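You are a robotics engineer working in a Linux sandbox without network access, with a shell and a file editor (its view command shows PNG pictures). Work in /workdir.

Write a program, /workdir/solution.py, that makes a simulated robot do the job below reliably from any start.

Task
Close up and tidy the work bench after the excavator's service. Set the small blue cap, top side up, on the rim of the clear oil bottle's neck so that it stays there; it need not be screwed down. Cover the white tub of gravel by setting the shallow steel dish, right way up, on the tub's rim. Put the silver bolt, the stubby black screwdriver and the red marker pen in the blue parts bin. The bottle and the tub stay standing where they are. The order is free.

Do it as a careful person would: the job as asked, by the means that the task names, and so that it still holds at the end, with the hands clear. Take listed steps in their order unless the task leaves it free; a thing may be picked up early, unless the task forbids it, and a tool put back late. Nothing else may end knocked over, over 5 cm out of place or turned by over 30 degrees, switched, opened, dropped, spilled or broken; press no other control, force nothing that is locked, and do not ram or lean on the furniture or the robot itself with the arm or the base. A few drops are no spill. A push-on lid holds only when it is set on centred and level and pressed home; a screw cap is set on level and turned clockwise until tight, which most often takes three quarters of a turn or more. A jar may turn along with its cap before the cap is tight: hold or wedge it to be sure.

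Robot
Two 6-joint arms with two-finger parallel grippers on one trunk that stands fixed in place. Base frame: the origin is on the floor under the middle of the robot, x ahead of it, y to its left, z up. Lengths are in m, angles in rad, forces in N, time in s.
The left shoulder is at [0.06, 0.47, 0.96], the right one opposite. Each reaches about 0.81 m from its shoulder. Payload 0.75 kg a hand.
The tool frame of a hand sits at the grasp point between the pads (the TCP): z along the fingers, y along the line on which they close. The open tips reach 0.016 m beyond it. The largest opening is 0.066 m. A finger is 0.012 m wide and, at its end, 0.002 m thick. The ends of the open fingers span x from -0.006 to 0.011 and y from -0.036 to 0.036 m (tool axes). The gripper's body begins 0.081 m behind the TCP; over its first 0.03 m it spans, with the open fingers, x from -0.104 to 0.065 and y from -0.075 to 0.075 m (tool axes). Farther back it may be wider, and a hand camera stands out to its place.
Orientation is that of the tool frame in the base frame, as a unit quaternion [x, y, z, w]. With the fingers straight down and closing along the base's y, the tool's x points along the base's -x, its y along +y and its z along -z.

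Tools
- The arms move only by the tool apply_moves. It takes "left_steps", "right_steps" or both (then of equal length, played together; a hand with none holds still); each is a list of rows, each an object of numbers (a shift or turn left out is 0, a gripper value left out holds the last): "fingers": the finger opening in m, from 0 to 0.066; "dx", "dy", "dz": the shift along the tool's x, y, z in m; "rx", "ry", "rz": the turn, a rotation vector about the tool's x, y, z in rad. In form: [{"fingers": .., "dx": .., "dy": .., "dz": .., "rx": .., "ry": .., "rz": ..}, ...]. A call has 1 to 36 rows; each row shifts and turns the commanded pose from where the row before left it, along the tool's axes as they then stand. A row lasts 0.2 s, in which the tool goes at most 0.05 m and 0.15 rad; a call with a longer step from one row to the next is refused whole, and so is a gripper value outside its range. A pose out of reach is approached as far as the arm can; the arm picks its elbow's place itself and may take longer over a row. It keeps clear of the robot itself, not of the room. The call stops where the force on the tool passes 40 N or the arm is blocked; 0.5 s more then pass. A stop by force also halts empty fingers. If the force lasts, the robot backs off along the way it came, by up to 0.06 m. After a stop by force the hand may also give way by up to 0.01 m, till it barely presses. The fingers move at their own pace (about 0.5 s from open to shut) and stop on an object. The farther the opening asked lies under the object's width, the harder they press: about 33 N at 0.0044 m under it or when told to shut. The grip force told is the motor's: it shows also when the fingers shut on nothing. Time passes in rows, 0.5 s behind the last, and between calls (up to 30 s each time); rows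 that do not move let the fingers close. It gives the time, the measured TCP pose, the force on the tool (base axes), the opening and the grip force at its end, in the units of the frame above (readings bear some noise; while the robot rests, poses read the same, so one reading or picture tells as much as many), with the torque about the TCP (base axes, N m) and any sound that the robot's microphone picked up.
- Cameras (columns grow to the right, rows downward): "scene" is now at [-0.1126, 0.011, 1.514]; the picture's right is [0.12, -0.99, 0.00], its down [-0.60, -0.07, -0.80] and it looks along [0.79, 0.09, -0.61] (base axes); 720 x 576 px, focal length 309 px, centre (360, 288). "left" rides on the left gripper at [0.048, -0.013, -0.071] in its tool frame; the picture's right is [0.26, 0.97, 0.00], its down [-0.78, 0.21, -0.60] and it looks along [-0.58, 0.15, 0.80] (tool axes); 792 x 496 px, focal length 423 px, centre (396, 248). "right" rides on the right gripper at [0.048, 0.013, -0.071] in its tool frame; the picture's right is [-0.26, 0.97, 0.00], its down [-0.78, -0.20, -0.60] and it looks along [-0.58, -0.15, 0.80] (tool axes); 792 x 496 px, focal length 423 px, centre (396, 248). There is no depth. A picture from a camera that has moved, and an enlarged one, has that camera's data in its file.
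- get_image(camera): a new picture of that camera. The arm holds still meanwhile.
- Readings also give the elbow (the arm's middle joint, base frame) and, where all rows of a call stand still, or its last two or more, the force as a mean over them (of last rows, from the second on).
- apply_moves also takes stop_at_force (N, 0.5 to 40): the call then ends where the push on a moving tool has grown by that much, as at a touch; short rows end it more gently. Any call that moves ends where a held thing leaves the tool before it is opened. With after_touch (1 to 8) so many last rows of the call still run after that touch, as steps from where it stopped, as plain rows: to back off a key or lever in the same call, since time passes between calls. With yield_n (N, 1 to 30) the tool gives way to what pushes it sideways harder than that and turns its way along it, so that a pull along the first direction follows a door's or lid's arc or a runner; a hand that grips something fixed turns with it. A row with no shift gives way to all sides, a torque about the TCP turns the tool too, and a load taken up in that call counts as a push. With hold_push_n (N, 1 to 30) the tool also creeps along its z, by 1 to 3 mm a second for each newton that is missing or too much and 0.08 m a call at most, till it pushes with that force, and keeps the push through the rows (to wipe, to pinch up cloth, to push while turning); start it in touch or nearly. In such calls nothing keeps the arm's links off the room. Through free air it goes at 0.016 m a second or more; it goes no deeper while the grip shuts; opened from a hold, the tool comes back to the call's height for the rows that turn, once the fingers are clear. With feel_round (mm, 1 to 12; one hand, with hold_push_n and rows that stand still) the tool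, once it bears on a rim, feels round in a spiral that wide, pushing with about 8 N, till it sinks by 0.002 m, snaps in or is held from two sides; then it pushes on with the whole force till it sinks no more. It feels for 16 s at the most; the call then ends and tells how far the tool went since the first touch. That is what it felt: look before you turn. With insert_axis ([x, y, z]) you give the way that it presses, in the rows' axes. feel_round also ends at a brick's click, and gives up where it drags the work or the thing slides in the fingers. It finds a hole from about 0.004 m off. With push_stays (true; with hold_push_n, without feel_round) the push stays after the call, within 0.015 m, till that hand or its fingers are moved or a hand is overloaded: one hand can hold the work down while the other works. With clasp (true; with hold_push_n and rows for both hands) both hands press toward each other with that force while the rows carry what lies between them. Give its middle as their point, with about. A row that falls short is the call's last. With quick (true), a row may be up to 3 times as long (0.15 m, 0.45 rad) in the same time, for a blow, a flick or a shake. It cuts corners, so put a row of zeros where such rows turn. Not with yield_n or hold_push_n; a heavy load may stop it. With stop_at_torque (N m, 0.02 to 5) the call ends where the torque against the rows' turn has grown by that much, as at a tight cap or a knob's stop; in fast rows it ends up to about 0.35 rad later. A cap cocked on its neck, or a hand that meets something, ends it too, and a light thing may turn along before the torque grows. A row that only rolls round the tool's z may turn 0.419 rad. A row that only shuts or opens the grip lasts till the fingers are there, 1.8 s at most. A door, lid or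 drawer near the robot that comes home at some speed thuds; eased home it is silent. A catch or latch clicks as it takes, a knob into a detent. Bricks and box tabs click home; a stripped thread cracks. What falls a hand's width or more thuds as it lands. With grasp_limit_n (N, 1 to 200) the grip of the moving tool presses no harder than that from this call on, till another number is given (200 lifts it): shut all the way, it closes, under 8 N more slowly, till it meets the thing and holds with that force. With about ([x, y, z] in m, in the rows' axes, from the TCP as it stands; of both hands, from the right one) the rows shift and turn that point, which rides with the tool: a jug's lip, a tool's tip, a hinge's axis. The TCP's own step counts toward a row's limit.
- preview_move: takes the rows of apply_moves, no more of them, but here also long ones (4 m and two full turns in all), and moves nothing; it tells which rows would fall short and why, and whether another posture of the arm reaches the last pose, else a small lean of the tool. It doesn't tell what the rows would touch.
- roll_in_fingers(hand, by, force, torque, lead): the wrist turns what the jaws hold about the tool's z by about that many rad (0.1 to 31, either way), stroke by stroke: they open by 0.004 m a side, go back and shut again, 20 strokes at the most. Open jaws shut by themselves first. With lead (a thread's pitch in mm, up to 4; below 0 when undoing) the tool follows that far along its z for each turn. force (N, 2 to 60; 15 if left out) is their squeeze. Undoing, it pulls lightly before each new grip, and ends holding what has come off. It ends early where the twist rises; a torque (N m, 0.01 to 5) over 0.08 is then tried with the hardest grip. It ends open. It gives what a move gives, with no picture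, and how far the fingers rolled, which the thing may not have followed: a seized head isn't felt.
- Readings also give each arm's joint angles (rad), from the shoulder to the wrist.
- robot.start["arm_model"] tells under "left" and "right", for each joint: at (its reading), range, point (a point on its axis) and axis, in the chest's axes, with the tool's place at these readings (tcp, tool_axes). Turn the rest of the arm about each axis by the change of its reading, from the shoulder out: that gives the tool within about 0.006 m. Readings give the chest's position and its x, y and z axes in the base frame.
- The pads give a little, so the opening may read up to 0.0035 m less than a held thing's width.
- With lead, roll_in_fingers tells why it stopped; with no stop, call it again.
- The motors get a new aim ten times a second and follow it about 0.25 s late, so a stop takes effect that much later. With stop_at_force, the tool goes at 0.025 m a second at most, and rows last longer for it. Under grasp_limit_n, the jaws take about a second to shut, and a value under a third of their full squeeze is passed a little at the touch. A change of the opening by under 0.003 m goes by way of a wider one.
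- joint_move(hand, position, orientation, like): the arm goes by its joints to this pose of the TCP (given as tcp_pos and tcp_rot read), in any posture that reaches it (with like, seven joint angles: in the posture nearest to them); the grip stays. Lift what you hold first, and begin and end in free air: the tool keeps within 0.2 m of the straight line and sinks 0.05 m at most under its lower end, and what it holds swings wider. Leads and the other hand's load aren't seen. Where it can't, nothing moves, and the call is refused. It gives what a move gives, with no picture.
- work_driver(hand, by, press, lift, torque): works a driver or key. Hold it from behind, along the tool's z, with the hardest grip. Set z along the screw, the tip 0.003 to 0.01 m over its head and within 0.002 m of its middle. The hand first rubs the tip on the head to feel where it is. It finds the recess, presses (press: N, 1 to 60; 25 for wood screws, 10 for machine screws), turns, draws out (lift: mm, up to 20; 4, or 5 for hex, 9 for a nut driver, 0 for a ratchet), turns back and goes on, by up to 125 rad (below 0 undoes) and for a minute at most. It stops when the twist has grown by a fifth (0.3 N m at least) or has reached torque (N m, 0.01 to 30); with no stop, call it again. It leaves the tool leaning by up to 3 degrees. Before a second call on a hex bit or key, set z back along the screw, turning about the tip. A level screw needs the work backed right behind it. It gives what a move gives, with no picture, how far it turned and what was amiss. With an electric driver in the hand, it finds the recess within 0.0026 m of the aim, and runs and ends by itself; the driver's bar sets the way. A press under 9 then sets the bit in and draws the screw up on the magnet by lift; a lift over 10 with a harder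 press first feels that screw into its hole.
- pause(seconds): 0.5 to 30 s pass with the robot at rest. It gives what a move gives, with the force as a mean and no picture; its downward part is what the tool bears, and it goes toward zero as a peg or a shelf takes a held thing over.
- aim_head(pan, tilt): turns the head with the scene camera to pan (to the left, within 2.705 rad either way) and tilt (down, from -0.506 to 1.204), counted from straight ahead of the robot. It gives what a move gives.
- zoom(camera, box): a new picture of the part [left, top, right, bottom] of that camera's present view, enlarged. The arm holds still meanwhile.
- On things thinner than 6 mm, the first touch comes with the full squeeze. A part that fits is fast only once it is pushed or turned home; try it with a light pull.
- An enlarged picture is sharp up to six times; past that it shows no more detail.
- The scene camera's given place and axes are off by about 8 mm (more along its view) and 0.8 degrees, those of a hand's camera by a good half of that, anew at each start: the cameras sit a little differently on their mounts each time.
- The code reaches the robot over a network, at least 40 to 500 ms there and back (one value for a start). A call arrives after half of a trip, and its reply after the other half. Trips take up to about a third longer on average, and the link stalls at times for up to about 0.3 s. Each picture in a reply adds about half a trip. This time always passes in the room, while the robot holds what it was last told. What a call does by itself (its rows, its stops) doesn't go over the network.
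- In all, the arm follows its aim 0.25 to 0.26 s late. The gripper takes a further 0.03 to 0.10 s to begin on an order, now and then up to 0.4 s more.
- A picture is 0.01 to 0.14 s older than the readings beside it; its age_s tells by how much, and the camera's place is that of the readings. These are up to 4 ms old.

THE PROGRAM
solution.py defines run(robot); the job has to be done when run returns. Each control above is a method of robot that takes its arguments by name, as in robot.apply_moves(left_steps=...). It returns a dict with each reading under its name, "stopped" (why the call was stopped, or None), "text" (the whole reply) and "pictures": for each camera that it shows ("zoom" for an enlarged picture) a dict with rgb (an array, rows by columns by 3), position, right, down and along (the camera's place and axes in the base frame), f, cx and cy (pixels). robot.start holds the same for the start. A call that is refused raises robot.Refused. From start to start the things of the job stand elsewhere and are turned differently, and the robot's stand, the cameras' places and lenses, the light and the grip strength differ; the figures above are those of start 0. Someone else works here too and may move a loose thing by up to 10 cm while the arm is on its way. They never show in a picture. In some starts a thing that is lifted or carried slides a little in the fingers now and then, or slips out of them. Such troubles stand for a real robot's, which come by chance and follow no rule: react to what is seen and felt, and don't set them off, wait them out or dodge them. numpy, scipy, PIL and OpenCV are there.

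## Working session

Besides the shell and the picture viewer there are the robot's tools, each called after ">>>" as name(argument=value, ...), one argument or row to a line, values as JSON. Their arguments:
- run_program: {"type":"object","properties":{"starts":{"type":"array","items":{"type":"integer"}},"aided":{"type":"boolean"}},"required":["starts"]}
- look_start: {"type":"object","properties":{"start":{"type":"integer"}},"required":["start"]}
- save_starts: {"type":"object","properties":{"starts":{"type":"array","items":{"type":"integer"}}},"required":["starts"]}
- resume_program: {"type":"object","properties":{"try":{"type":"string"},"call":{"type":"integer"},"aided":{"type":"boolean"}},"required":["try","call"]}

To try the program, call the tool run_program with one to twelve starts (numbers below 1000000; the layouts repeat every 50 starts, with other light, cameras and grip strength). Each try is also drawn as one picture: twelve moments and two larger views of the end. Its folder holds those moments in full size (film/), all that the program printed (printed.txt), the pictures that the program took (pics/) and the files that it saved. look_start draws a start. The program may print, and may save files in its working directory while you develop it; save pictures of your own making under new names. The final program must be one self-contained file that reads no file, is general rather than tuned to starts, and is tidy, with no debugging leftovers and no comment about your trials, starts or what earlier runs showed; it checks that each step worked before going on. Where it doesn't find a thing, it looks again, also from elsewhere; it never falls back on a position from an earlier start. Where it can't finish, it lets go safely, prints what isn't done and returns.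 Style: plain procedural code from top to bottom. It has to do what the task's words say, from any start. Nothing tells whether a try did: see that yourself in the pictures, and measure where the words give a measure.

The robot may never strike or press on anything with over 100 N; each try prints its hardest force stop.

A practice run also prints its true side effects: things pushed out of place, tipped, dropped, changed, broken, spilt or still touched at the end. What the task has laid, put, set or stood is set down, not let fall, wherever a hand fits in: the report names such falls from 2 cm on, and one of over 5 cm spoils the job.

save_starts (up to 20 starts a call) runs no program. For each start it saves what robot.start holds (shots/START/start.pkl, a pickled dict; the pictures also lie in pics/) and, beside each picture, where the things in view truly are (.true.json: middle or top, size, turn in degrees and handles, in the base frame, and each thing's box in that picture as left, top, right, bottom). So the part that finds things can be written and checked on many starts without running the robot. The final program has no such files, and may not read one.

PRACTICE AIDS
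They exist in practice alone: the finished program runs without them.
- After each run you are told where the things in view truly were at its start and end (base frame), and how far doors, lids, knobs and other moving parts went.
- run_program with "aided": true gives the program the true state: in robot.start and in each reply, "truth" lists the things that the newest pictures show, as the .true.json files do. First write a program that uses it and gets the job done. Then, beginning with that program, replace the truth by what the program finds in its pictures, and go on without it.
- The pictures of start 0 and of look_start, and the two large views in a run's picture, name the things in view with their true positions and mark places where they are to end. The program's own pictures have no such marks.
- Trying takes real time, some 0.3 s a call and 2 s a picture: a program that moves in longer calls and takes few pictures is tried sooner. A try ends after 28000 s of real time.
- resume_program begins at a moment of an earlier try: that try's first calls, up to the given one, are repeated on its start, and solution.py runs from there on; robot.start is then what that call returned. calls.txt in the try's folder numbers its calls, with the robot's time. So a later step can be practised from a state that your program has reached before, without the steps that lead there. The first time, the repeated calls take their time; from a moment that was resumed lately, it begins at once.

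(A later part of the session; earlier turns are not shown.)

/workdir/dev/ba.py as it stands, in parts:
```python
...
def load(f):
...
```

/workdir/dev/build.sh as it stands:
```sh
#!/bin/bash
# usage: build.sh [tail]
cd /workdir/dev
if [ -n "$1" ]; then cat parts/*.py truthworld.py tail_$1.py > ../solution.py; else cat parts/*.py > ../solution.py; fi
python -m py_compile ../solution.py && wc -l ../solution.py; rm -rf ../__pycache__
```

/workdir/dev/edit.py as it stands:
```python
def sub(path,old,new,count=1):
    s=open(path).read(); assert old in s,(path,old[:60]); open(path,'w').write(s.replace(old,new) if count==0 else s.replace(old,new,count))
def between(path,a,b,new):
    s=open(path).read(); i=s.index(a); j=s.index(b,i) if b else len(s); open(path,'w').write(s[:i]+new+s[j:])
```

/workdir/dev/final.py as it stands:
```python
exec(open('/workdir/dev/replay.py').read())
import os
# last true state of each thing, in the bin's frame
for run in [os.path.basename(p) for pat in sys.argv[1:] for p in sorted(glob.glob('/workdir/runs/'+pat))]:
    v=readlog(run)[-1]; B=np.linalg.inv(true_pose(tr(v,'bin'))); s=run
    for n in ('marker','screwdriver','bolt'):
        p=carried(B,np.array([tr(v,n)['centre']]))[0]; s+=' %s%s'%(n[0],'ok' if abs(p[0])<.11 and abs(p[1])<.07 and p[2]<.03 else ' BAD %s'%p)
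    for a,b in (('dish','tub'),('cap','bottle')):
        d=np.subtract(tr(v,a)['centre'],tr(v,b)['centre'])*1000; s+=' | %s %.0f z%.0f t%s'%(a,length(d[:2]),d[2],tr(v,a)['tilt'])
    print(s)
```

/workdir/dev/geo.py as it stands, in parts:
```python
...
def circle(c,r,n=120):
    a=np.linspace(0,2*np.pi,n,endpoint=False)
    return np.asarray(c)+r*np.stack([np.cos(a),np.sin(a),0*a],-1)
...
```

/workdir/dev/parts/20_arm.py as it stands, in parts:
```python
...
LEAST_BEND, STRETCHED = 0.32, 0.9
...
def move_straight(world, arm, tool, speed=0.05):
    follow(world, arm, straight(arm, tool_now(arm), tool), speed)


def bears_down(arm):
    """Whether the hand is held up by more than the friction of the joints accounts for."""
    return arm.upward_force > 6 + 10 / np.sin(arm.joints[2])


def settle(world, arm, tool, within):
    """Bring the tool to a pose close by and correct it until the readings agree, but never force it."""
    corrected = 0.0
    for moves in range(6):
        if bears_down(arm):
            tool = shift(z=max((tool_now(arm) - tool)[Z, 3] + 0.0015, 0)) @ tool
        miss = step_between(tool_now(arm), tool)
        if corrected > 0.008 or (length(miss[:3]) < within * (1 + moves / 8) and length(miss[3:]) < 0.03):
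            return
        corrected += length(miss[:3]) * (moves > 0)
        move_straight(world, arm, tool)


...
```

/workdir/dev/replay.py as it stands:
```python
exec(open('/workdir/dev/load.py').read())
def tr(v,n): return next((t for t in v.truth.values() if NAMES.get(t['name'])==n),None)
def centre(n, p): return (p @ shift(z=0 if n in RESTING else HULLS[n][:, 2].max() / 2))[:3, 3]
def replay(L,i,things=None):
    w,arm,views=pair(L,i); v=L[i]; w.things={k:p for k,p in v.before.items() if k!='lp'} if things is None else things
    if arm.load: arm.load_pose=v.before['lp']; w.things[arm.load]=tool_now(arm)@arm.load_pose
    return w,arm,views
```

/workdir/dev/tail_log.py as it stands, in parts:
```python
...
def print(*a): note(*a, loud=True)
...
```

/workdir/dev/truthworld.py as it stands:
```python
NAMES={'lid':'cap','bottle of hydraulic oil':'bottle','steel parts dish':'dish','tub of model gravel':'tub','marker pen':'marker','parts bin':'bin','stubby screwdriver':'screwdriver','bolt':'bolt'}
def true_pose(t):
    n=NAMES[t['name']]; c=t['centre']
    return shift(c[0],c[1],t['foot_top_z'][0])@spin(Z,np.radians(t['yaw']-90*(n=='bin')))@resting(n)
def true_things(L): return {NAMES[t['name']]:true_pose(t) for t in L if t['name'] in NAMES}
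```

>>> run_program(
  starts=[42,340,341,342,343,344,345,346,347,348,349,392],
  aided=true,
)

```text
start 42: the program ran to its end; ended at 395 s after 222 calls; force stops 0; side effects: none; picture: runs/052_start42/film.png
truly, at the start (base frame, m): lid middle [0.44, -0.5, 0.908], turned -90.0 degrees; bottle of hydraulic oil middle [0.476, -0.344, 0.994], turned -166.0 degrees; steel parts dish middle [0.502, -0.035, 0.921], turned -94.0 degrees; tub of model gravel middle [0.331, -0.261, 0.943], turned -47.0 degrees; marker pen middle [0.287, 0.399, 0.909], turned -121.0 degrees; parts bin middle [0.351, 0.171, 0.962], turned -86.0 degrees; stubby screwdriver middle [0.307, -0.054, 0.916], turned 146.0 degrees; bolt middle [0.335, -0.138, 0.909], turned 155.0 degrees; kitchen scale tare button middle [0.534, 0.355, 0.919], slid to -0.0 (shut 0.0, open 0.002); kitchen scale middle [0.62, 0.41, 0.909], turned -90.0 degrees
truly, at the end (base frame, m): lid middle [0.476, -0.344, 1.086], turned -162.0 degrees; bottle of hydraulic oil middle [0.476, -0.344, 0.994], turned -166.0 degrees; steel parts dish middle [0.335, -0.263, 0.996], turned -90.0 degrees; tub of model gravel middle [0.331, -0.261, 0.943], turned -47.0 degrees; marker pen middle [0.334, 0.167, 0.913], turned 78.0 degrees; parts bin middle [0.351, 0.171, 0.962], turned -86.0 degrees; stubby screwdriver middle [0.384, 0.168, 0.92], turned 92.0 degrees; bolt middle [0.289, 0.157, 0.913], turned -89.0 degrees; kitchen scale tare button middle [0.534, 0.355, 0.919], slid to -0.0 (shut 0.0, open 0.002); right bench drawer middle [0.418, -0.37, 0.789], slid to 0.0 (shut 0.0, open 0.34); kitchen scale middle [0.62, 0.41, 0.909], turned -90.0 degrees
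truly, parts that move: kitchen scale tare button slides from 0 (shut) to 2 (open) mm: -0 at the start, -0 to -0 on the way, -0 at the end; right bench drawer slides from 0 (shut) to 340 (open) mm: 0 at the start, 0 to 0 on the way, 0 at the end; left bench drawer slides from 0 (shut) to 340 (open) mm: 0 at the start, 0 to 0 on the way, 0 at the end; charger start key slides from 0 (shut) to 2 (open) mm: -0 at the start, -0 to -0 on the way, -0 at the end; oil flow dial turns from -120 (shut) to 120 (open) degrees: 0 at the start, 0 to 0 on the way, 0 at the end; right stick turns from 0 (shut) to 25 (open) degrees: 0 at the start, 0 to 0 on the way, 0 at the end; right stick sideways turns from 0 (shut) to 25 (open) degrees: -0 at the start, -0 to -0 on the way, -0 at the end; right track lever turns from 0 (shut) to 25 (open) degrees: 0 at the start, 0 to 0 on the way, 0 at the end
[222 t=393 c=55] end: real 728 views 99

start 340: the program ran to its end; ended at 424 s after 271 calls; force stops 0; side effects: none; picture: runs/052_start340/film.png
truly, at the start (base frame, m): lid middle [0.44, -0.4, 0.908], turned -90.0 degrees; bottle of hydraulic oil middle [0.325, -0.217, 0.994], turned -87.0 degrees; steel parts dish middle [0.549, 0.058, 0.921], turned -1.0 degrees; tub of model gravel middle [0.486, -0.11, 0.943], turned -6.0 degrees; marker pen middle [0.38, 0.438, 0.909], turned 6.0 degrees; parts bin middle [0.525, 0.27, 0.962], turned -178.0 degrees; stubby screwdriver middle [0.405, -0.007, 0.916], turned 175.0 degrees; bolt middle [0.321, -0.027, 0.909], turned -118.0 degrees; kitchen scale tare button middle [0.534, 0.455, 0.919], slid to -0.0 (shut 0.0, open 0.002); kitchen scale middle [0.62, 0.51, 0.909], turned -90.0 degrees; left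 bench drawer middle [0.418, 0.315, 0.789], slid to 0.0 (shut 0.0, open 0.34); right bench drawer middle [0.418, -0.27, 0.789], slid to 0.0 (shut 0.0, open 0.34)
truly, at the end (base frame, m): lid middle [0.325, -0.217, 1.086], turned -49.0 degrees; bottle of hydraulic oil middle [0.325, -0.217, 0.994], turned -87.0 degrees; steel parts dish middle [0.487, -0.11, 0.996], turned -25.0 degrees; tub of model gravel middle [0.486, -0.11, 0.943], turned -6.0 degrees; parts bin middle [0.525, 0.27, 0.962], turned -178.0 degrees; kitchen scale tare button middle [0.534, 0.455, 0.919], slid to -0.0 (shut 0.0, open 0.002); kitchen scale middle [0.62, 0.51, 0.909], turned -90.0 degrees; left bench drawer middle [0.418, 0.315, 0.789], slid to 0.0 (shut 0.0, open 0.34); right bench drawer middle [0.418, -0.27, 0.789], slid to 0.0 (shut 0.0, open 0.34)
truly, parts that move: kitchen scale tare button slides from 0 (shut) to 2 (open) mm: -0 at the start, -0 to -0 on the way, -0 at the end; left bench drawer slides from 0 (shut) to 340 (open) mm: 0 at the start, 0 to 0 on the way, 0 at the end; right bench drawer slides from 0 (shut) to 340 (open) mm: 0 at the start, 0 to 0 on the way, 0 at the end; charger start key slides from 0 (shut) to 2 (open) mm: -0 at the start, -0 to -0 on the way, -0 at the end; oil flow dial turns from -120 (shut) to 120 (open) degrees: 0 at the start, 0 to 0 on the way, 0 at the end; transmitter power switch slides from -12 (shut) to 0 (open) mm: -0 at the start, -0 to -0 on the way, -0 at the end; left stick turns from 0 (shut) to 25 (open) degrees: 0 at the start, 0 to 0 on the way, 0 at the end; right stick turns from 0 (shut) to 25 (open) degrees: 0 at the start, 0 to 0 on the way, 0 at the end
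[49 t=93 c=14] Setback: the marker is not where it was expected.
[271 t=423 c=62] end: real 821 views 111

start 341: the program ran to its end; ended at 492 s after 248 calls; force stops 0; side effects: none; picture: runs/052_start341/film.png
truly, at the start (base frame, m): lid middle [0.54, -0.35, 0.908], turned -90.0 degrees; bottle of hydraulic oil middle [0.567, -0.253, 0.994], turned 1.0 degrees; steel parts dish middle [0.63, 0.098, 0.921], turned 1.0 degrees; tub of model gravel middle [0.612, -0.103, 0.943], turned 170.0 degrees; marker pen middle [0.525, 0.603, 0.909], turned 67.0 degrees; parts bin middle [0.625, 0.289, 0.962], turned 90.0 degrees; stubby screwdriver middle [0.479, 0.145, 0.916], turned 109.0 degrees; bolt middle [0.378, 0.158, 0.909], turned -137.0 degrees; kitchen scale tare button middle [0.634, 0.505, 0.919], slid to -0.0 (shut 0.0, open 0.002); left bench drawer middle [0.518, 0.365, 0.789], slid to 0.0 (shut 0.0, open 0.34)
truly, at the end (base frame, m): lid middle [0.567, -0.253, 1.086], turned -144.0 degrees; bottle of hydraulic oil middle [0.567, -0.253, 0.994], turned 1.0 degrees; steel parts dish middle [0.615, -0.104, 0.996], turned -75.0 degrees; tub of model gravel middle [0.612, -0.103, 0.943], turned 170.0 degrees; parts bin middle [0.625, 0.289, 0.962], turned 90.0 degrees; stubby screwdriver middle [0.674, 0.281, 0.92], turned 97.0 degrees; left bench drawer middle [0.518, 0.365, 0.789], slid to 0.0 (shut 0.0, open 0.34)
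truly, parts that move: kitchen scale tare button slides from 0 (shut) to 2 (open) mm: -0 at the start, -0 to -0 on the way, -0 at the end; left bench drawer slides from 0 (shut) to 340 (open) mm: 0 at the start, 0 to 0 on the way, 0 at the end; right bench drawer slides from 0 (shut) to 340 (open) mm: 0 at the start, 0 to 0 on the way, 0 at the end; charger start key slides from 0 (shut) to 2 (open) mm: -0 at the start, -0 to -0 on the way, -0 at the end; oil flow dial turns from -120 (shut) to 120 (open) degrees: 0 at the start, 0 to 0 on the way, 0 at the end; transmitter power switch slides from -12 (shut) to 0 (open) mm: -0 at the start, -0 to -0 on the way, -0 at the end; right stick turns from 0 (shut) to 25 (open) degrees: 0 at the start, 0 to 0 on the way, 0 at the end; right stick sideways turns from 0 (shut) to 25 (open) degrees: -0 at the start, -0 to -0 on the way, -0 at the end
[248 t=488 c=61] end: real 864 views 110

start 342: the program ran to its end; ended at 411 s after 221 calls; force stops 0; side effects: none; picture: runs/052_start342/film.png
truly, at the start (base frame, m): lid middle [0.44, -0.5, 0.908], turned -90.0 degrees; bottle of hydraulic oil middle [0.476, -0.344, 0.994], turned -166.0 degrees; steel parts dish middle [0.502, -0.035, 0.921], turned -94.0 degrees; tub of model gravel middle [0.331, -0.261, 0.943], turned -47.0 degrees; marker pen middle [0.287, 0.399, 0.909], turned -121.0 degrees; parts bin middle [0.351, 0.171, 0.962], turned -86.0 degrees; stubby screwdriver middle [0.307, -0.054, 0.916], turned 146.0 degrees; bolt middle [0.335, -0.138, 0.909], turned 155.0 degrees; kitchen scale tare button middle [0.534, 0.355, 0.919], slid to -0.0 (shut 0.0, open 0.002); kitchen scale middle [0.62, 0.41, 0.909], turned -90.0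 degrees
truly, at the end (base frame, m): lid middle [0.476, -0.344, 1.086], turned -131.0 degrees; bottle of hydraulic oil middle [0.476, -0.344, 0.994], turned -166.0 degrees; steel parts dish middle [0.331, -0.264, 0.996], turned -139.0 degrees; tub of model gravel middle [0.331, -0.261, 0.943], turned -47.0 degrees; marker pen middle [0.329, 0.171, 0.913], turned 71.0 degrees; parts bin middle [0.351, 0.171, 0.962], turned -86.0 degrees; stubby screwdriver middle [0.384, 0.167, 0.92], turned 90.0 degrees; bolt middle [0.292, 0.195, 0.912], turned -84.0 degrees; right bench drawer middle [0.418, -0.37, 0.789], slid to 0.0 (shut 0.0, open 0.34); kitchen scale middle [0.62, 0.41, 0.909], turned -90.0 degrees
truly, parts that move: kitchen scale tare button slides from 0 (shut) to 2 (open) mm: -0 at the start, -0 to -0 on the way, -0 at the end; right bench drawer slides from 0 (shut) to 340 (open) mm: 0 at the start, 0 to 0 on the way, 0 at the end; charger start key slides from 0 (shut) to 2 (open) mm: -0 at the start, -0 to -0 on the way, -0 at the end; left bench drawer slides from 0 (shut) to 340 (open) mm: 0 at the start, 0 to 0 on the way, 0 at the end; oil flow dial turns from -120 (shut) to 120 (open) degrees: 0 at the start, 0 to 0 on the way, 0 at the end; left stick sideways turns from 0 (shut) to 25 (open) degrees: -0 at the start, -0 to -0 on the way, -0 at the end; transmitter power switch slides from -12 (shut) to 0 (open) mm: -0 at the start, -0 to -0 on the way, -0 at the end; right stick sideways turns from 0 (shut) to 25 (open) degrees: -0 at the start, -0 to -0 on the way, -0 at the end
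[221 t=409 c=56] end: real 769 views 96

start 343: the program ran to its end; ended at 395 s after 250 calls; force stops 0; side effects: none; picture: runs/052_start343/film.png
truly, at the start (base frame, m): lid middle [0.54, -0.4, 0.908], turned -90.0 degrees; bottle of hydraulic oil middle [0.484, -0.23, 0.994], turned -81.0 degrees; steel parts dish middle [0.626, 0.068, 0.921], turned -17.0 degrees; tub of model gravel middle [0.54, -0.1, 0.943], turned -90.0 degrees; marker pen middle [0.538, 0.43, 0.909], turned -82.0 degrees; parts bin middle [0.56, 0.26, 0.962], turned -90.0 degrees; stubby screwdriver middle [0.374, 0.104, 0.916], turned 98.0 degrees; bolt middle [0.427, -0.119, 0.909], turned -53.0 degrees; kitchen scale tare button middle [0.634, 0.455, 0.919], slid to -0.0 (shut 0.0, open 0.002)
truly, at the end (base frame, m): lid middle [0.484, -0.23, 1.086], turned -39.0 degrees; bottle of hydraulic oil middle [0.484, -0.23, 0.994], turned -81.0 degrees; steel parts dish middle [0.543, -0.101, 0.996], turned -31.0 degrees; tub of model gravel middle [0.54, -0.1, 0.943], turned -90.0 degrees; marker pen middle [0.569, 0.259, 0.913], turned 68.0 degrees; parts bin middle [0.557, 0.261, 0.962], turned -90.0 degrees; stubby screwdriver middle [0.519, 0.265, 0.92], turned -86.0 degrees
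truly, parts that move: kitchen scale tare button slides from 0 (shut) to 2 (open) mm: -0 at the start, -0 to -0 on the way, -0 at the end; left bench drawer slides from 0 (shut) to 340 (open) mm: 0 at the start, 0 to 0 on the way, 0 at the end; charger start key slides from 0 (shut) to 2 (open) mm: -0 at the start, -0 to -0 on the way, -0 at the end; right bench drawer slides from 0 (shut) to 340 (open) mm: 0 at the start, 0 to 0 on the way, 0 at the end; oil flow dial turns from -120 (shut) to 120 (open) degrees: 0 at the start, 0 to 0 on the way, 0 at the end; transmitter power switch slides from -12 (shut) to 0 (open) mm: -0 at the start, -0 to -0 on the way, -0 at the end; right stick turns from 0 (shut) to 25 (open) degrees: 0 at the start, 0 to 0 on the way, 0 at the end; right stick sideways turns from 0 (shut) to 25 (open) degrees: -0 at the start, -0 to -0 on the way, -0 at the end
[250 t=394 c=57] end: real 740 views 112

start 344: the program ran to its end; ended at 385 s after 218 calls; force stops 0; side effects: none; picture: runs/052_start344/film.png
truly, at the start (base frame, m): lid middle [0.54, -0.3, 0.908], turned -90.0 degrees; bottle of hydraulic oil middle [0.407, -0.187, 0.994], turned -23.0 degrees; steel parts dish middle [0.62, 0.16, 0.921], turned -90.0 degrees; tub of model gravel middle [0.459, 0.027, 0.943], turned -101.0 degrees; marker pen middle [0.518, 0.539, 0.909], turned -27.0 degrees; parts bin middle [0.548, 0.404, 0.962], turned -88.0 degrees; stubby screwdriver middle [0.504, 0.22, 0.916], turned 91.0 degrees; bolt middle [0.417, 0.141, 0.909], turned -17.0 degrees
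truly, at the end (base frame, m): lid middle [0.407, -0.187, 1.086], turned -134.0 degrees; bottle of hydraulic oil middle [0.407, -0.187, 0.994], turned -23.0 degrees; steel parts dish middle [0.455, 0.024, 0.996], turned -95.0 degrees; tub of model gravel middle [0.459, 0.027, 0.943], turned -101.0 degrees; marker pen middle [0.58, 0.405, 0.913], turned 38.0 degrees; parts bin middle [0.548, 0.404, 0.962], turned -88.0 degrees; stubby screwdriver middle [0.506, 0.409, 0.92], turned -89.0 degrees; bolt middle [0.557, 0.438, 0.913], turned 69.0 degrees; left bench drawer middle [0.518, 0.415, 0.789], slid to 0.0 (shut 0.0, open 0.34)
truly, parts that move: left bench drawer slides from 0 (shut) to 340 (open) mm: 0 at the start, 0 to 0 on the way, 0 at the end; kitchen scale tare button slides from 0 (shut) to 2 (open) mm: -0 at the start, -0 to -0 on the way, -0 at the end; right bench drawer slides from 0 (shut) to 340 (open) mm: 0 at the start, 0 to 0 on the way, 0 at the end; oil flow dial turns from -120 (shut) to 120 (open) degrees: 0 at the start, 0 to 0 on the way, 0 at the end; transmitter power switch slides from -12 (shut) to 0 (open) mm: -0 at the start, -0 to -0 on the way, -0 at the end; charger start key slides from 0 (shut) to 2 (open) mm: -0 at the start, -0 to -0 on the way, -0 at the end; right stick turns from 0 (shut) to 25 (open) degrees: 0 at the start, 0 to 0 on the way, 0 at the end; right stick sideways turns from 0 (shut) to 25 (open) degrees: -0 at the start, -0 to -0 on the way, -0 at the end
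[218 t=382 c=55] end: real 726 views 96

start 345: the program ran to its end; ended at 423 s after 256 calls; force stops 0; side effects: none; picture: runs/052_start345/film.png
truly, at the start (base frame, m): lid middle [0.44, -0.3, 0.908], turned -90.0 degrees; bottle of hydraulic oil middle [0.323, -0.221, 0.994], turned 137.0 degrees; steel parts dish middle [0.509, 0.161, 0.921], turned -100.0 degrees; tub of model gravel middle [0.362, -0.078, 0.943], turned -67.0 degrees; marker pen middle [0.304, 0.482, 0.909], turned 166.0 degrees; parts bin middle [0.522, 0.391, 0.962], turned 69.0 degrees; stubby screwdriver middle [0.296, 0.175, 0.916], turned 2.0 degrees; bolt middle [0.31, 0.081, 0.909], turned -91.0 degrees
truly, at the end (base frame, m): lid middle [0.323, -0.221, 1.086], turned 123.0 degrees; bottle of hydraulic oil middle [0.323, -0.221, 0.994], turned 137.0 degrees; steel parts dish middle [0.361, -0.078, 0.996], turned -160.0 degrees; tub of model gravel middle [0.362, -0.078, 0.943], turned -67.0 degrees; marker pen middle [0.517, 0.393, 0.913], turned -126.0 degrees; parts bin middle [0.522, 0.391, 0.962], turned 69.0 degrees; left bench drawer middle [0.418, 0.415, 0.789], slid to 0.0 (shut 0.0, open 0.34); kitchen scale middle [0.62, 0.61, 0.909], turned -90.0 degrees
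truly, parts that move: left bench drawer slides from 0 (shut) to 340 (open) mm: 0 at the start, 0 to 0 on the way, 0 at the end; kitchen scale tare button slides from 0 (shut) to 2 (open) mm: -0 at the start, -0 to -0 on the way, -0 at the end; charger start key slides from 0 (shut) to 2 (open) mm: -0 at the start, -0 to -0 on the way, -0 at the end; right bench drawer slides from 0 (shut) to 340 (open) mm: 0 at the start, 0 to 0 on the way, 0 at the end; oil flow dial turns from -120 (shut) to 120 (open) degrees: 0 at the start, 0 to 0 on the way, 0 at the end; transmitter power switch slides from -12 (shut) to 0 (open) mm: -0 at the start, -0 to -0 on the way, -0 at the end; right stick turns from 0 (shut) to 25 (open) degrees: 0 at the start, 0 to 0 on the way, 0 at the end; right stick sideways turns from 0 (shut) to 25 (open) degrees: -0 at the start, -0 to -0 on the way, -0 at the end
[199 t=336 c=47] Setback: the cap did not stay where it was put.
[256 t=421 c=67] end: real 783 views 117

start 346: the program ran to its end; ended at 428 s after 227 calls; force stops 0; side effects: none; picture: runs/052_start346/film.png
truly, at the start (base frame, m): lid middle [0.54, -0.3, 0.908], turned -90.0 degrees; bottle of hydraulic oil middle [0.482, -0.161, 0.994], turned -112.0 degrees; steel parts dish middle [0.653, 0.168, 0.921], turned 92.0 degrees; tub of model gravel middle [0.577, -0.017, 0.943], turned 124.0 degrees; marker pen middle [0.472, 0.478, 0.909], turned -1.0 degrees; parts bin middle [0.627, 0.35, 0.962], turned 81.0 degrees; stubby screwdriver middle [0.45, 0.277, 0.916], turned -88.0 degrees; bolt middle [0.435, 0.057, 0.909], turned 144.0 degrees; kitchen scale tare button middle [0.634, 0.555, 0.919], slid to -0.0 (shut 0.0, open 0.002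); left bench drawer middle [0.518, 0.415, 0.789], slid to 0.0 (shut 0.0, open 0.34)
truly, at the end (base frame, m): lid middle [0.482, -0.161, 1.086], turned -137.0 degrees; bottle of hydraulic oil middle [0.482, -0.161, 0.994], turned -112.0 degrees; steel parts dish middle [0.577, -0.016, 0.996], turned 40.0 degrees; tub of model gravel middle [0.577, -0.017, 0.943], turned 124.0 degrees; marker pen middle [0.622, 0.35, 0.913], turned 53.0 degrees; parts bin middle [0.627, 0.35, 0.962], turned 81.0 degrees; left bench drawer middle [0.518, 0.415, 0.789], slid to 0.0 (shut 0.0, open 0.34)
truly, parts that move: kitchen scale tare button slides from 0 (shut) to 2 (open) mm: -0 at the start, -0 to -0 on the way, -0 at the end; left bench drawer slides from 0 (shut) to 340 (open) mm: 0 at the start, 0 to 0 on the way, 0 at the end; oil flow dial turns from -120 (shut) to 120 (open) degrees: 0 at the start, 0 to 0 on the way, 0 at the end; right bench drawer slides from 0 (shut) to 340 (open) mm: 0 at the start, 0 to 0 on the way, 0 at the end; charger start key slides from 0 (shut) to 2 (open) mm: -0 at the start, -0 to -0 on the way, -0 at the end; transmitter power switch slides from -12 (shut) to 0 (open) mm: -0 at the start, -0 to -0 on the way, -0 at the end; right stick turns from 0 (shut) to 25 (open) degrees: 0 at the start, 0 to 0 on the way, 0 at the end; right stick sideways turns from 0 (shut) to 25 (open) degrees: -0 at the start, -0 to -0 on the way, -0 at the end
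[227 t=426 c=56] end: real 771 views 96

start 347: the program ran to its end; ended at 452 s after 226 calls; force stops 0; side effects: none; picture: runs/052_start347/film.png
truly, at the start (base frame, m): lid middle [0.54, -0.45, 0.908], turned -90.0 degrees; bottle of hydraulic oil middle [0.54, -0.343, 0.994], turned -178.0 degrees; steel parts dish middle [0.622, 0.017, 0.921], turned -179.0 degrees; tub of model gravel middle [0.508, -0.159, 0.943], turned -31.0 degrees; marker pen middle [0.495, 0.36, 0.909], turned 179.0 degrees; parts bin middle [0.585, 0.199, 0.962], turned 91.0 degrees; stubby screwdriver middle [0.459, 0.04, 0.916], turned -44.0 degrees; bolt middle [0.368, -0.031, 0.909], turned 87.0 degrees; kitchen scale tare button middle [0.634, 0.405, 0.919], slid to -0.0 (shut 0.0, open 0.002)
truly, at the end (base frame, m): lid middle [0.54, -0.343, 1.086], turned -131.0 degrees; bottle of hydraulic oil middle [0.54, -0.343, 0.994], turned -178.0 degrees; steel parts dish middle [0.506, -0.158, 0.996], turned -171.0 degrees; tub of model gravel middle [0.508, -0.159, 0.943], turned -31.0 degrees; parts bin middle [0.585, 0.199, 0.962], turned 91.0 degrees; stubby screwdriver middle [0.615, 0.197, 0.92], turned -79.0 degrees
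truly, parts that move: kitchen scale tare button slides from 0 (shut) to 2 (open) mm: -0 at the start, -0 to -0 on the way, -0 at the end; left bench drawer slides from 0 (shut) to 340 (open) mm: 0 at the start, 0 to 0 on the way, 0 at the end; charger start key slides from 0 (shut) to 2 (open) mm: -0 at the start, -0 to -0 on the way, -0 at the end; right bench drawer slides from 0 (shut) to 340 (open) mm: 0 at the start, 0 to 0 on the way, 0 at the end; oil flow dial turns from -120 (shut) to 120 (open) degrees: 0 at the start, 0 to 0 on the way, 0 at the end; right stick sideways turns from 0 (shut) to 25 (open) degrees: -0 at the start, -0 to -0 on the way, -0 at the end; left stick sideways turns from 0 (shut) to 25 (open) degrees: -0 at the start, -0 to -0 on the way, -0 at the end; transmitter power switch slides from -12 (shut) to 0 (open) mm: -0 at the start, -0 to -0 on the way, -0 at the end
[226 t=449 c=80] end: real 789 views 98

start 348: the program ran to its end; ended at 619 s after 347 calls; force stops 0; side effects: none; picture: runs/052_start348/film.png
truly, at the start (base frame, m): lid middle [0.54, -0.5, 0.908], turned -90.0 degrees; bottle of hydraulic oil middle [0.476, -0.343, 0.994], turned -58.0 degrees; steel parts dish middle [0.62, -0.04, 0.921], turned -90.0 degrees; tub of model gravel middle [0.496, -0.21, 0.943], turned -75.0 degrees; marker pen middle [0.513, 0.396, 0.909], turned 164.0 degrees; parts bin middle [0.631, 0.173, 0.962], turned 88.0 degrees; stubby screwdriver middle [0.372, 0.054, 0.916], turned 76.0 degrees; bolt middle [0.505, -0.069, 0.909], turned -115.0 degrees; kitchen scale tare button middle [0.634, 0.355, 0.919], slid to -0.0 (shut 0.0, open 0.002); right bench drawer middle [0.518, -0.37, 0.789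], slid to 0.0 (shut 0.0, open 0.34)
truly, at the end (base frame, m): lid middle [0.476, -0.343, 1.086], turned 113.0 degrees; bottle of hydraulic oil middle [0.476, -0.343, 0.994], turned -58.0 degrees; steel parts dish middle [0.497, -0.209, 0.996], turned -122.0 degrees; tub of model gravel middle [0.496, -0.21, 0.943], turned -74.0 degrees; parts bin middle [0.631, 0.173, 0.962], turned 88.0 degrees; stubby screwdriver middle [0.704, 0.168, 0.92], turned 79.0 degrees; right bench drawer middle [0.518, -0.37, 0.789], slid to 0.0 (shut 0.0, open 0.34)
truly, parts that move: kitchen scale tare button slides from 0 (shut) to 2 (open) mm: -0 at the start, -0 to -0 on the way, -0 at the end; right bench drawer slides from 0 (shut) to 340 (open) mm: 0 at the start, 0 to 0 on the way, 0 at the end; charger start key slides from 0 (shut) to 2 (open) mm: -0 at the start, -0 to -0 on the way, -0 at the end; left bench drawer slides from 0 (shut) to 340 (open) mm: 0 at the start, 0 to 0 on the way, 0 at the end; oil flow dial turns from -120 (shut) to 120 (open) degrees: 0 at the start, 0 to 0 on the way, 0 at the end; right stick turns from 0 (shut) to 25 (open) degrees: 0 at the start, 0 to 0 on the way, 0 at the end; right stick sideways turns from 0 (shut) to 25 (open) degrees: -0 at the start, -0 to -0 on the way, -0 at the end; left stick turns from 0 (shut) to 25 (open) degrees: 0 at the start, 0 to 0 on the way, 0 at the end
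[84 t=146 c=29] Setback: the marker is not in the fingers.
[155 t=275 c=50] Setback: the right arm was stopped: stopped in row 6 (right hand): the held thing left the tool; the commanded pose is now the measured one.
[347 t=617 c=121] end: real 1024 views 141

start 349: the program ran to its end; ended at 385 s after 225 calls; force stops 0; side effects: none; picture: runs/052_start349/film.png
truly, at the start (base frame, m): lid middle [0.49, -0.45, 0.908], turned -90.0 degrees; bottle of hydraulic oil middle [0.56, -0.312, 0.994], turned 121.0 degrees; steel parts dish middle [0.57, 0.01, 0.921], turned -90.0 degrees; tub of model gravel middle [0.551, -0.156, 0.943], turned -154.0 degrees; marker pen middle [0.378, 0.428, 0.909], turned -145.0 degrees; parts bin middle [0.51, 0.21, 0.962], turned -90.0 degrees; stubby screwdriver middle [0.393, 0.098, 0.916], turned -6.0 degrees; bolt middle [0.33, -0.093, 0.909], turned 109.0 degrees; kitchen scale tare button middle [0.584, 0.405, 0.919], slid to -0.0 (shut 0.0, open 0.002); kitchen scale middle [0.67, 0.46, 0.909], turned -90.0 degrees
truly, at the end (base frame, m): lid middle [0.56, -0.312, 1.086], turned -128.0 degrees; bottle of hydraulic oil middle [0.56, -0.312, 0.994], turned 121.0 degrees; steel parts dish middle [0.553, -0.157, 0.996], turned -98.0 degrees; tub of model gravel middle [0.551, -0.156, 0.943], turned -154.0 degrees; marker pen middle [0.479, 0.21, 0.913], turned 116.0 degrees; parts bin middle [0.51, 0.21, 0.962], turned -90.0 degrees; stubby screwdriver middle [0.53, 0.202, 0.92], turned -95.0 degrees; bolt middle [0.444, 0.184, 0.913], turned 91.0 degrees; kitchen scale tare button middle [0.584, 0.405, 0.919], slid to -0.0 (shut 0.0, open 0.002); right bench drawer middle [0.468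, -0.32, 0.789], slid to 0.0 (shut 0.0, open 0.34); kitchen scale middle [0.67, 0.46, 0.909], turned -90.0 degrees
truly, parts that move: kitchen scale tare button slides from 0 (shut) to 2 (open) mm: -0 at the start, -0 to -0 on the way, -0 at the end; right bench drawer slides from 0 (shut) to 340 (open) mm: 0 at the start, 0 to 0 on the way, 0 at the end; left bench drawer slides from 0 (shut) to 340 (open) mm: 0 at the start, 0 to 0 on the way, 0 at the end; charger start key slides from 0 (shut) to 2 (open) mm: -0 at the start, -0 to -0 on the way, -0 at the end; oil flow dial turns from -120 (shut) to 120 (open) degrees: 0 at the start, 0 to 0 on the way, 0 at the end; right stick turns from 0 (shut) to 25 (open) degrees: 0 at the start, 0 to 0 on the way, 0 at the end; right stick sideways turns from 0 (shut) to 25 (open) degrees: -0 at the start, -0 to -0 on the way, -0 at the end; right track lever turns from 0 (shut) to 25 (open) degrees: 0 at the start, 0 to 0 on the way, 0 at the end
[225 t=384 c=56] end: real 674 views 96

start 392: the program ran to its end; ended at 551 s after 310 calls; force stops 1, the hardest at 42 N; side effects: none; picture: runs/052_start392/film.png
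truly, at the start (base frame, m): lid middle [0.44, -0.5, 0.908], turned -90.0 degrees; bottle of hydraulic oil middle [0.476, -0.344, 0.994], turned -166.0 degrees; steel parts dish middle [0.502, -0.035, 0.921], turned -94.0 degrees; tub of model gravel middle [0.331, -0.261, 0.943], turned -47.0 degrees; marker pen middle [0.287, 0.399, 0.909], turned -121.0 degrees; parts bin middle [0.351, 0.171, 0.962], turned -86.0 degrees; stubby screwdriver middle [0.307, -0.054, 0.916], turned 146.0 degrees; bolt middle [0.335, -0.138, 0.909], turned 155.0 degrees; kitchen scale tare button middle [0.534, 0.355, 0.919], slid to -0.0 (shut 0.0, open 0.002); kitchen scale middle [0.62, 0.41, 0.909], turned -90.0 degrees
truly, at the end (base frame, m): lid middle [0.476, -0.344, 1.086], turned 137.0 degrees; bottle of hydraulic oil middle [0.476, -0.344, 0.994], turned -166.0 degrees; steel parts dish middle [0.335, -0.263, 0.996], turned -111.0 degrees; tub of model gravel middle [0.331, -0.261, 0.943], turned -47.0 degrees; marker pen middle [0.355, 0.171, 0.913], turned 118.0 degrees; parts bin middle [0.351, 0.171, 0.962], turned -86.0 degrees; stubby screwdriver middle [0.31, 0.163, 0.913], turned 92.0 degrees; bolt middle [0.397, 0.202, 0.912], turned -83.0 degrees; kitchen scale tare button middle [0.534, 0.355, 0.919], slid to -0.0 (shut 0.0, open 0.002); right bench drawer middle [0.418, -0.37, 0.789], slid to 0.0 (shut 0.0, open 0.34); kitchen scale middle [0.62, 0.41, 0.909], turned -90.0 degrees
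truly, parts that move: kitchen scale tare button slides from 0 (shut) to 2 (open) mm: -0 at the start, -0 to -0 on the way, -0 at the end; right bench drawer slides from 0 (shut) to 340 (open) mm: 0 at the start, 0 to 0 on the way, 0 at the end; left bench drawer slides from 0 (shut) to 340 (open) mm: 0 at the start, 0 to 0 on the way, 0 at the end; charger start key slides from 0 (shut) to 2 (open) mm: -0 at the start, -0 to -0 on the way, -0 at the end; oil flow dial turns from -120 (shut) to 120 (open) degrees: 0 at the start, 0 to 0 on the way, 0 at the end; transmitter power switch slides from -12 (shut) to 0 (open) mm: -0 at the start, -0 to -0 on the way, -0 at the end; right stick turns from 0 (shut) to 25 (open) degrees: 0 at the start, 0 to 0 on the way, 0 at the end; right stick sideways turns from 0 (shut) to 25 (open) degrees: -0 at the start, -0 to -0 on the way, -0 at the end
[53 t=103 c=13] Setback: the left arm was stopped: stopped in row 1 (left hand): the force on the tool passed its limit at 42 N (the readings are from after the stop); the commanded pose is now the measured one.
[98 t=190 c=25] Setback: the left arm was stopped: stopped in row 12 (left hand): the held thing left the tool; the commanded pose is now the measured one.
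[310 t=549 c=64] end: real 914 views 124
```

```bash
cd /workdir/dev; python final.py '052_*'; grep BEARS ../runs/052_*/notes.txt | cut -c12-120; cat > forces.py <<'E'
import pickle,glob,sys,numpy as np,cv2
im=np.full((640,1200,3),255,'u1')
def P(q,f): return int(q/2.6*1150)+30,int(520-f*11)
for f in range(-10,50,10): cv2.line(im,P(0,f),P(2.6,f),(200,200,200)); cv2.putText(im,str(f),(0,P(0,f)[1]),0,.45,(0,0,0))
for q in np.arange(0,2.6,.5): cv2.line(im,P(q,-10),P(q,46),(200,200,200)); cv2.putText(im,str(q),P(q,-10.5),0,.45,(0,0,0))
for d in sorted(glob.glob('/workdir/runs/'+sys.argv[1]+'/moves.pkl')):
    M=pickle.load(open(d,'rb')); free=[]
    for m in M:
        s=m['stack']; q=m['joints'][2]
        air=m['low']>0.915 and ('approach' in s or 'tour' in s or 'park' in s)
        grip='take_hold' in s and m['low']<0.912 and not m['fingers']
        col=(200,120,0) if air else (0,0,255) if grip else (0,160,0) if 'settle' in s else None
        if col: cv2.circle(im,P(q,m['fz']),2,col,-1)
        if air and q>0.9: free.append(m['fz'])
    print(d[14:26],np.round(np.sort(free)[-4:],1))
for q in np.arange(.25,2.6,.01): cv2.circle(im,P(q,6+10/np.sin(q)),0,(0,0,0),-1)
cv2.imwrite('/tmp/forces.png',im)
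E
python forces.py '052_*'; python - <<'E'
import pickle
for r in ('42','392'):
  for m in pickle.load(open(f'/workdir/runs/052_start{r}/moves.pkl','rb')):
    if 46<=m['n']<=70: print(r,m['n'],m['fz'],round(m['low']*1000,1),m['joints'][2].round(2),m['fingers'],'settle' in m['stack'])
E
```

```text
052_start340 mok sok bok | dish 1 z53 t0 | cap 0 z92 t0
052_start341 mok sok bok | dish 3 z53 t0 | cap 0 z92 t0
052_start342 mok sok bok | dish 3 z53 t0 | cap 0 z92 t0
052_start343 mok sok bok | dish 3 z53 t0 | cap 0 z92 t0
052_start344 mok sok bok | dish 5 z53 t0 | cap 0 z92 t0
052_start345 mok sok bok | dish 1 z53 t0 | cap 0 z92 t0
052_start346 mok sok bok | dish 1 z53 t0 | cap 0 z92 t0
052_start347 mok sok bok | dish 2 z53 t0 | cap 0 z92 t0
052_start348 mok sok bok | dish 1 z53 t0 | cap 0 z92 t0
052_start349 mok sok bok | dish 2 z53 t0 | cap 0 z92 t0
052_start392 mok sok bok | dish 4 z53 t0 | cap 0 z92 t0
052_start42 mok sok bok | dish 4 z53 t0 | cap 0 z92 t0
_start342/notes.txt:[52 t=106 c=15]     BEARS fz 20.10 elbow 2.07 low 904.85 None
_start392/notes.txt:[52 t=102 c=13]     BEARS fz 28.70 elbow 2.23 low 904.79 None
_start392/notes.txt:[66 t=134 c=15]     BEARS fz 18.90 elbow 2.17 low 904.52 None
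_start42/notes.txt:[52 t=104 c=13]     BEARS fz 20.10 elbow 2.17 low 903.48 None
052_start340 [11.4 11.6 12.1 13.1]
052_start341 [11.1 11.5 12.1 13.8]
052_start342 [10.4 11.3 12.  13.2]
052_start343 [12.3 12.5 12.6 13.4]
052_start344 [11.9 12.4 12.8 13. ]
052_start345 [10.9 11.  12.1 13.9]
052_start346 [10.8 13.7 13.9 13.9]
052_start347 [10.6 11.3 12.8 13.3]
052_start348 [11.7 12.9 13.1 13.5]
052_start349 [10.4 11.1 11.1 11.6]
052_start392 [10.4 10.4 10.6 12.5]
052_start42/ [11.  11.3 11.9 12. ]
42 46 7.3 929.0 2.11 False False
42 49 7.0 904.3 2.16 False False
42 52 20.1 903.5 2.17 False True
42 53 18.7 903.6 2.17 True False
42 54 -10.3 922.0 2.12 False False
42 57 -6.6 1043.3 1.28 False False
42 58 6.1 1031.1 1.21 False False
42 61 8.1 908.8 1.56 False False
42 64 -7.4 909.7 1.55 False False
42 67 0.7 908.0 1.55 False True
42 68 -0.9 907.9 1.55 True False
42 69 -8.4 937.5 1.5 False False
42 70 -9.6 965.1 1.41 False False
392 46 6.5 928.7 2.18 False False
392 49 11.7 905.2 2.23 False False
392 52 28.7 904.8 2.23 False True
392 53 -1.2 905.2 2.23 True False
392 54 0.1 905.2 2.23 True False
392 55 -9.7 934.6 2.17 False False
392 56 -9.3 935.1 2.17 True False
392 57 -3.3 953.1 2.09 False False
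392 58 -3.1 957.7 2.04 False False
392 59 7.6 931.2 2.1 False False
392 62 2.2 929.3 2.11 False True
392 63 6.6 906.1 2.17 False False
392 66 18.9 904.5 2.17 False True
392 67 24.5 904.4 2.17 True False
392 68 -9.1 921.2 2.12 False False
```

View /tmp/forces.png

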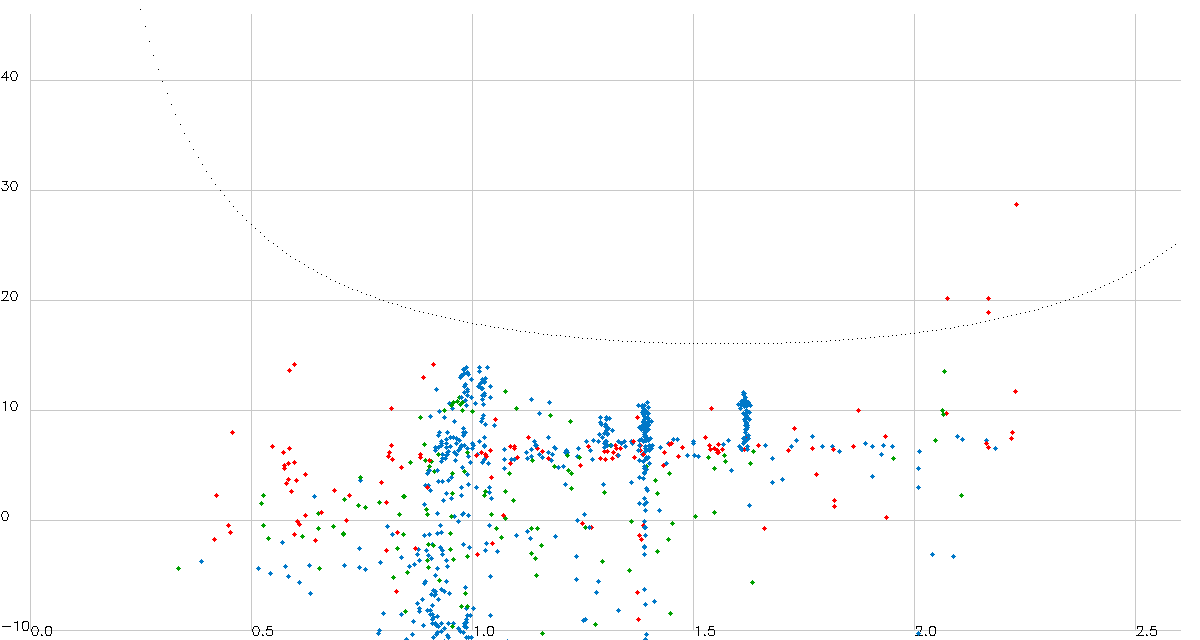

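```bash
cd /workdir/dev; python - <<'E'
from edit import sub
sub('parts/20_arm.py','''    """Whether the hand is held up by more than the friction of the joints accounts for."""
    return arm.upward_force > 6 + 10 / np.sin(arm.joints[2])''','''    """Whether the hand is held up by more than friction, which reads the higher the straighter the elbow is."""
    return arm.upward_force > 4 + 16 / max(arm.joints[2], LEAST_BEND)''',1)
sub('parts/20_arm.py','''[Z, 3] + 0.0015, 0)) @ tool
''','''[Z, 3] + 0.001, 0)) @ tool
            move_straight(world, arm, tool)
''',1)
E
sed -n '/^def bears_down/,/^def set_fingers/p' parts/20_arm.py; cd ../runs; awk -F'[[ ]' '$2>=180 && $2<=203' 052_start345/notes.txt | cut -c1-250; echo; awk -F'[[ ]' '$2>=41 && $2<=86' 052_start348/notes.txt | grep -v search | cut -c1-220
```

```text
def bears_down(arm):
    """Whether the hand is held up by more than friction, which reads the higher the straighter the elbow is."""
    return arm.upward_force > 4 + 16 / max(arm.joints[2], LEAST_BEND)


def settle(world, arm, tool, within):
    """Bring the tool to a pose close by and correct it until the readings agree, but never force it."""
    corrected = 0.0
    for moves in range(6):
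        if bears_down(arm):
            tool = shift(z=max((tool_now(arm) - tool)[Z, 3] + 0.001, 0)) @ tool
            move_straight(world, arm, tool)
        miss = step_between(tool_now(arm), tool)
        if corrected > 0.008 or (length(miss[:3]) < within * (1 + moves / 8) and length(miss[3:]) < 0.03):
            return
        corrected += length(miss[:3]) * (moves > 0)
        move_straight(world, arm, tool)


def set_fingers(world, arm, gap):
[180 t=319 c=45]   look 83 tcp [ 322. -213. 1113.] gap 32.0  | bottle 0.23/0.3 0.23/0.9 moved 0.7mm 0d err [ 1.9  1.  -1.4] z 994 tilt 0 | cap 0.23/0.7 0.08/0.2 moved 0.0mm 0d err [ 1.7 -0.2 -0.8] z 1106 tilt 16 
[181 t=322 c=45]     settle [ 0.7 -0.1  0.3]
[183 t=322 c=46]   look 85 tcp [ 323. -215. 1115.] gap 32.0  | bottle 0.15/0.2 0.21/0.9 moved 0.2mm 0d err [ 1.8  0.9 -1.4] z 994 tilt 0 | cap 0.26/0.7 0.11/0.2 moved 0.0mm 0d err [ 1.4  0.1 -1.3] z 1108 tilt 16 
[184 t=325 c=46]     settle [ 0.9  0.4 -1.1]
[186 t=325 c=47]   look 87 tcp [ 322. -215. 1107.] gap 32.0  | bottle 0.13/0.2 0.28/0.8 moved 0.4mm 0d err [ 2.2  0.8 -1.4] z 994 tilt 0 | cap 0.28/0.7 0.05/0.2 moved 0.0mm 0d err [ 1.5  0.1 -0.9] z 1100 tilt 16 
[195 t=332 c=47]     fingers 50.0 -> 49.9
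[199 t=336 c=47]   look 93 tcp [ 326. -215. 1159.] gap 49.9  | cap 0.04/0.7 0.25/0.7 0.16/0.7 0.08/0.7 0.33/1.0 0.28/1.0 moved 5.5mm 17d err [ 1.3  0.4 -0.3] z 1090 tilt 16 
[199 t=336 c=47] Setback: the cap did not stay where it was put.
[200 t=339 c=47]     fingers 50.0 -> 49.9
[200 t=339 c=48] PLAN cap right bottle g0 cost 0.00 worst 0.07 lean 13.00
[201 t=340 c=48]     fingers 50.0 -> 49.9
[202 t=348 c=48]     settle [-0.1 -0.9 -1.1]

[41 t=68 c=23] PLAN marker left bench g0 cost 6.91 worst 1.00 lean 3.00
[42 t=93 c=23]     fingers 29.0 -> 29.0
[45 t=96 c=23]   look 15 tcp [ 507.  391. 1036.] gap 29.0  | marker 0.19/0.7 0.27/1.0 moved 0.0mm 0d err [ 3.  -7.7  0. ] z 909 tilt 0 
[47 t=102 c=23]     settle [ 0.3 -1.1  3.8]
[49 t=102 c=24]   look 17 tcp [507. 388. 943.] gap 29.0  | marker 0.25/0.8 0.23/0.8 moved 0.5mm 0d err [ 3.3 -7.4  0. ] z 909 tilt 0 
[50 t=103 c=24]     settle [-0.3 -0.1  1.1]
[53 t=105 c=24]   look 19 tcp [509. 391. 924.] gap 29.0  | marker 0.22/0.8 0.10/0.5 moved 0.0mm 0d err [ 3.3 -7.4  0. ] z 909 tilt 0 
[54 t=107 c=24]     settle [ 0.5 -0.  -1.4]
[55 t=108 c=24]     fingers 0.0 -> 15.8
[58 t=110 c=25]   look 21 tcp [508. 390. 941.] gap 15.8  | marker 0.09/0.2 0.08/0.5 moved 0.0mm 0d err [ 3.2 -6.7 -0.6] z 932 tilt 2 
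[61 t=117 c=25]   look 23 tcp [ 435.  165. 1018.] gap 15.8  | marker 0.06/0.2 0.17/0.7 moved 1.5mm 3d err [-0.9 -5.2 -0.9] z 1008 tilt 3 
[63 t=123 c=25]     settle [1.3 0.8 2.6]
[65 t=123 c=26]   look 25 tcp [413. 152. 929.] gap 15.8  | marker 0.06/0.2 0.17/0.7 moved 0.7mm 0d err [-0.7 -5.4 -0.5] z 919 tilt 5 
[66 t=125 c=26]     settle [ 1.6 -1.5  0.1]
[68 t=125 c=26]   look 27 tcp [409. 143. 930.] gap 15.8  | marker 0.07/0.2 0.20/0.7 moved 0.3mm 0d err [-1.3 -5.2 -0.1] z 920 tilt 5 
[69 t=127 c=26]     settle [-1.4  0.  -0.2]
[70 t=128 c=26]     fingers 29.0 -> 28.8
[74 t=131 c=27]   look 29 tcp [404. 129. 974.] gap 28.8  | marker 0.25/0.8 0.33/0.9 moved 0.7mm 0d err [-1.6 -4.8  0. ] z 909 tilt 0 
[74 t=131 c=28] PLAN marker left bin g0 cost 4.84 worst 0.97 lean 26.00
[75 t=134 c=28]     fingers 29.0 -> 28.8
[76 t=139 c=28]     settle [-0.8  1.1 -2.4]
[78 t=139 c=29]   look 31 tcp [399.  92. 952.] gap 28.8  | marker 0.04/0.5 0.06/0.4 moved 0.0mm 0d err [-1.6 -4.8  0. ] z 909 tilt 0 
[78 t=139 c=29]     settle [-1.1  1.3 -2. ]
[81 t=141 c=29]   look 33 tcp [403.  91. 926.] gap 28.8  | marker 0.05/0.5 0.04/0.3 moved 0.0mm 0d err [-1.6 -4.8  0. ] z 909 tilt 0 
[82 t=143 c=29]     settle [ 0.5  0.2 -0.3]
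[83 t=144 c=29]     fingers 0.0 -> 15.8
[84 t=146 c=29] Setback: the marker is not in the fingers.
[85 t=147 c=29]     fingers 29.0 -> 28.9
```

```bash
cd /workdir/dev; ./build.sh log; python - <<'E'
import glob,json,numpy as np
out=[]
for d in glob.glob('/workdir/shots/*'):
    T={}
    for f in glob.glob(d+'/pics/*.true.json'):
        j=json.load(open(f)); j=j if isinstance(j,list) else j.get('things',j)
        for t in j: T[t['name']]=t
    ds=[min(np.hypot(T[n]['centre'][0]-.06,abs(T[n]['centre'][1])-.47) for _ in [0]) for n in ('marker pen','stubby screwdriver','bolt') if n in T]
    if ds: out.append((round(min(ds),3),int(d.split('/')[-1])))
print([(float(a),b) for a,b in sorted(out)[:12]])
E
```

```text
1731 ../solution.py
[(0.271, 10), (0.278, 18), (0.295, 8), (0.305, 31), (0.307, 24), (0.308, 1), (0.312, 22), (0.316, 9), (0.337, 12), (0.35, 6), (0.351, 2), (0.353, 34)]
```

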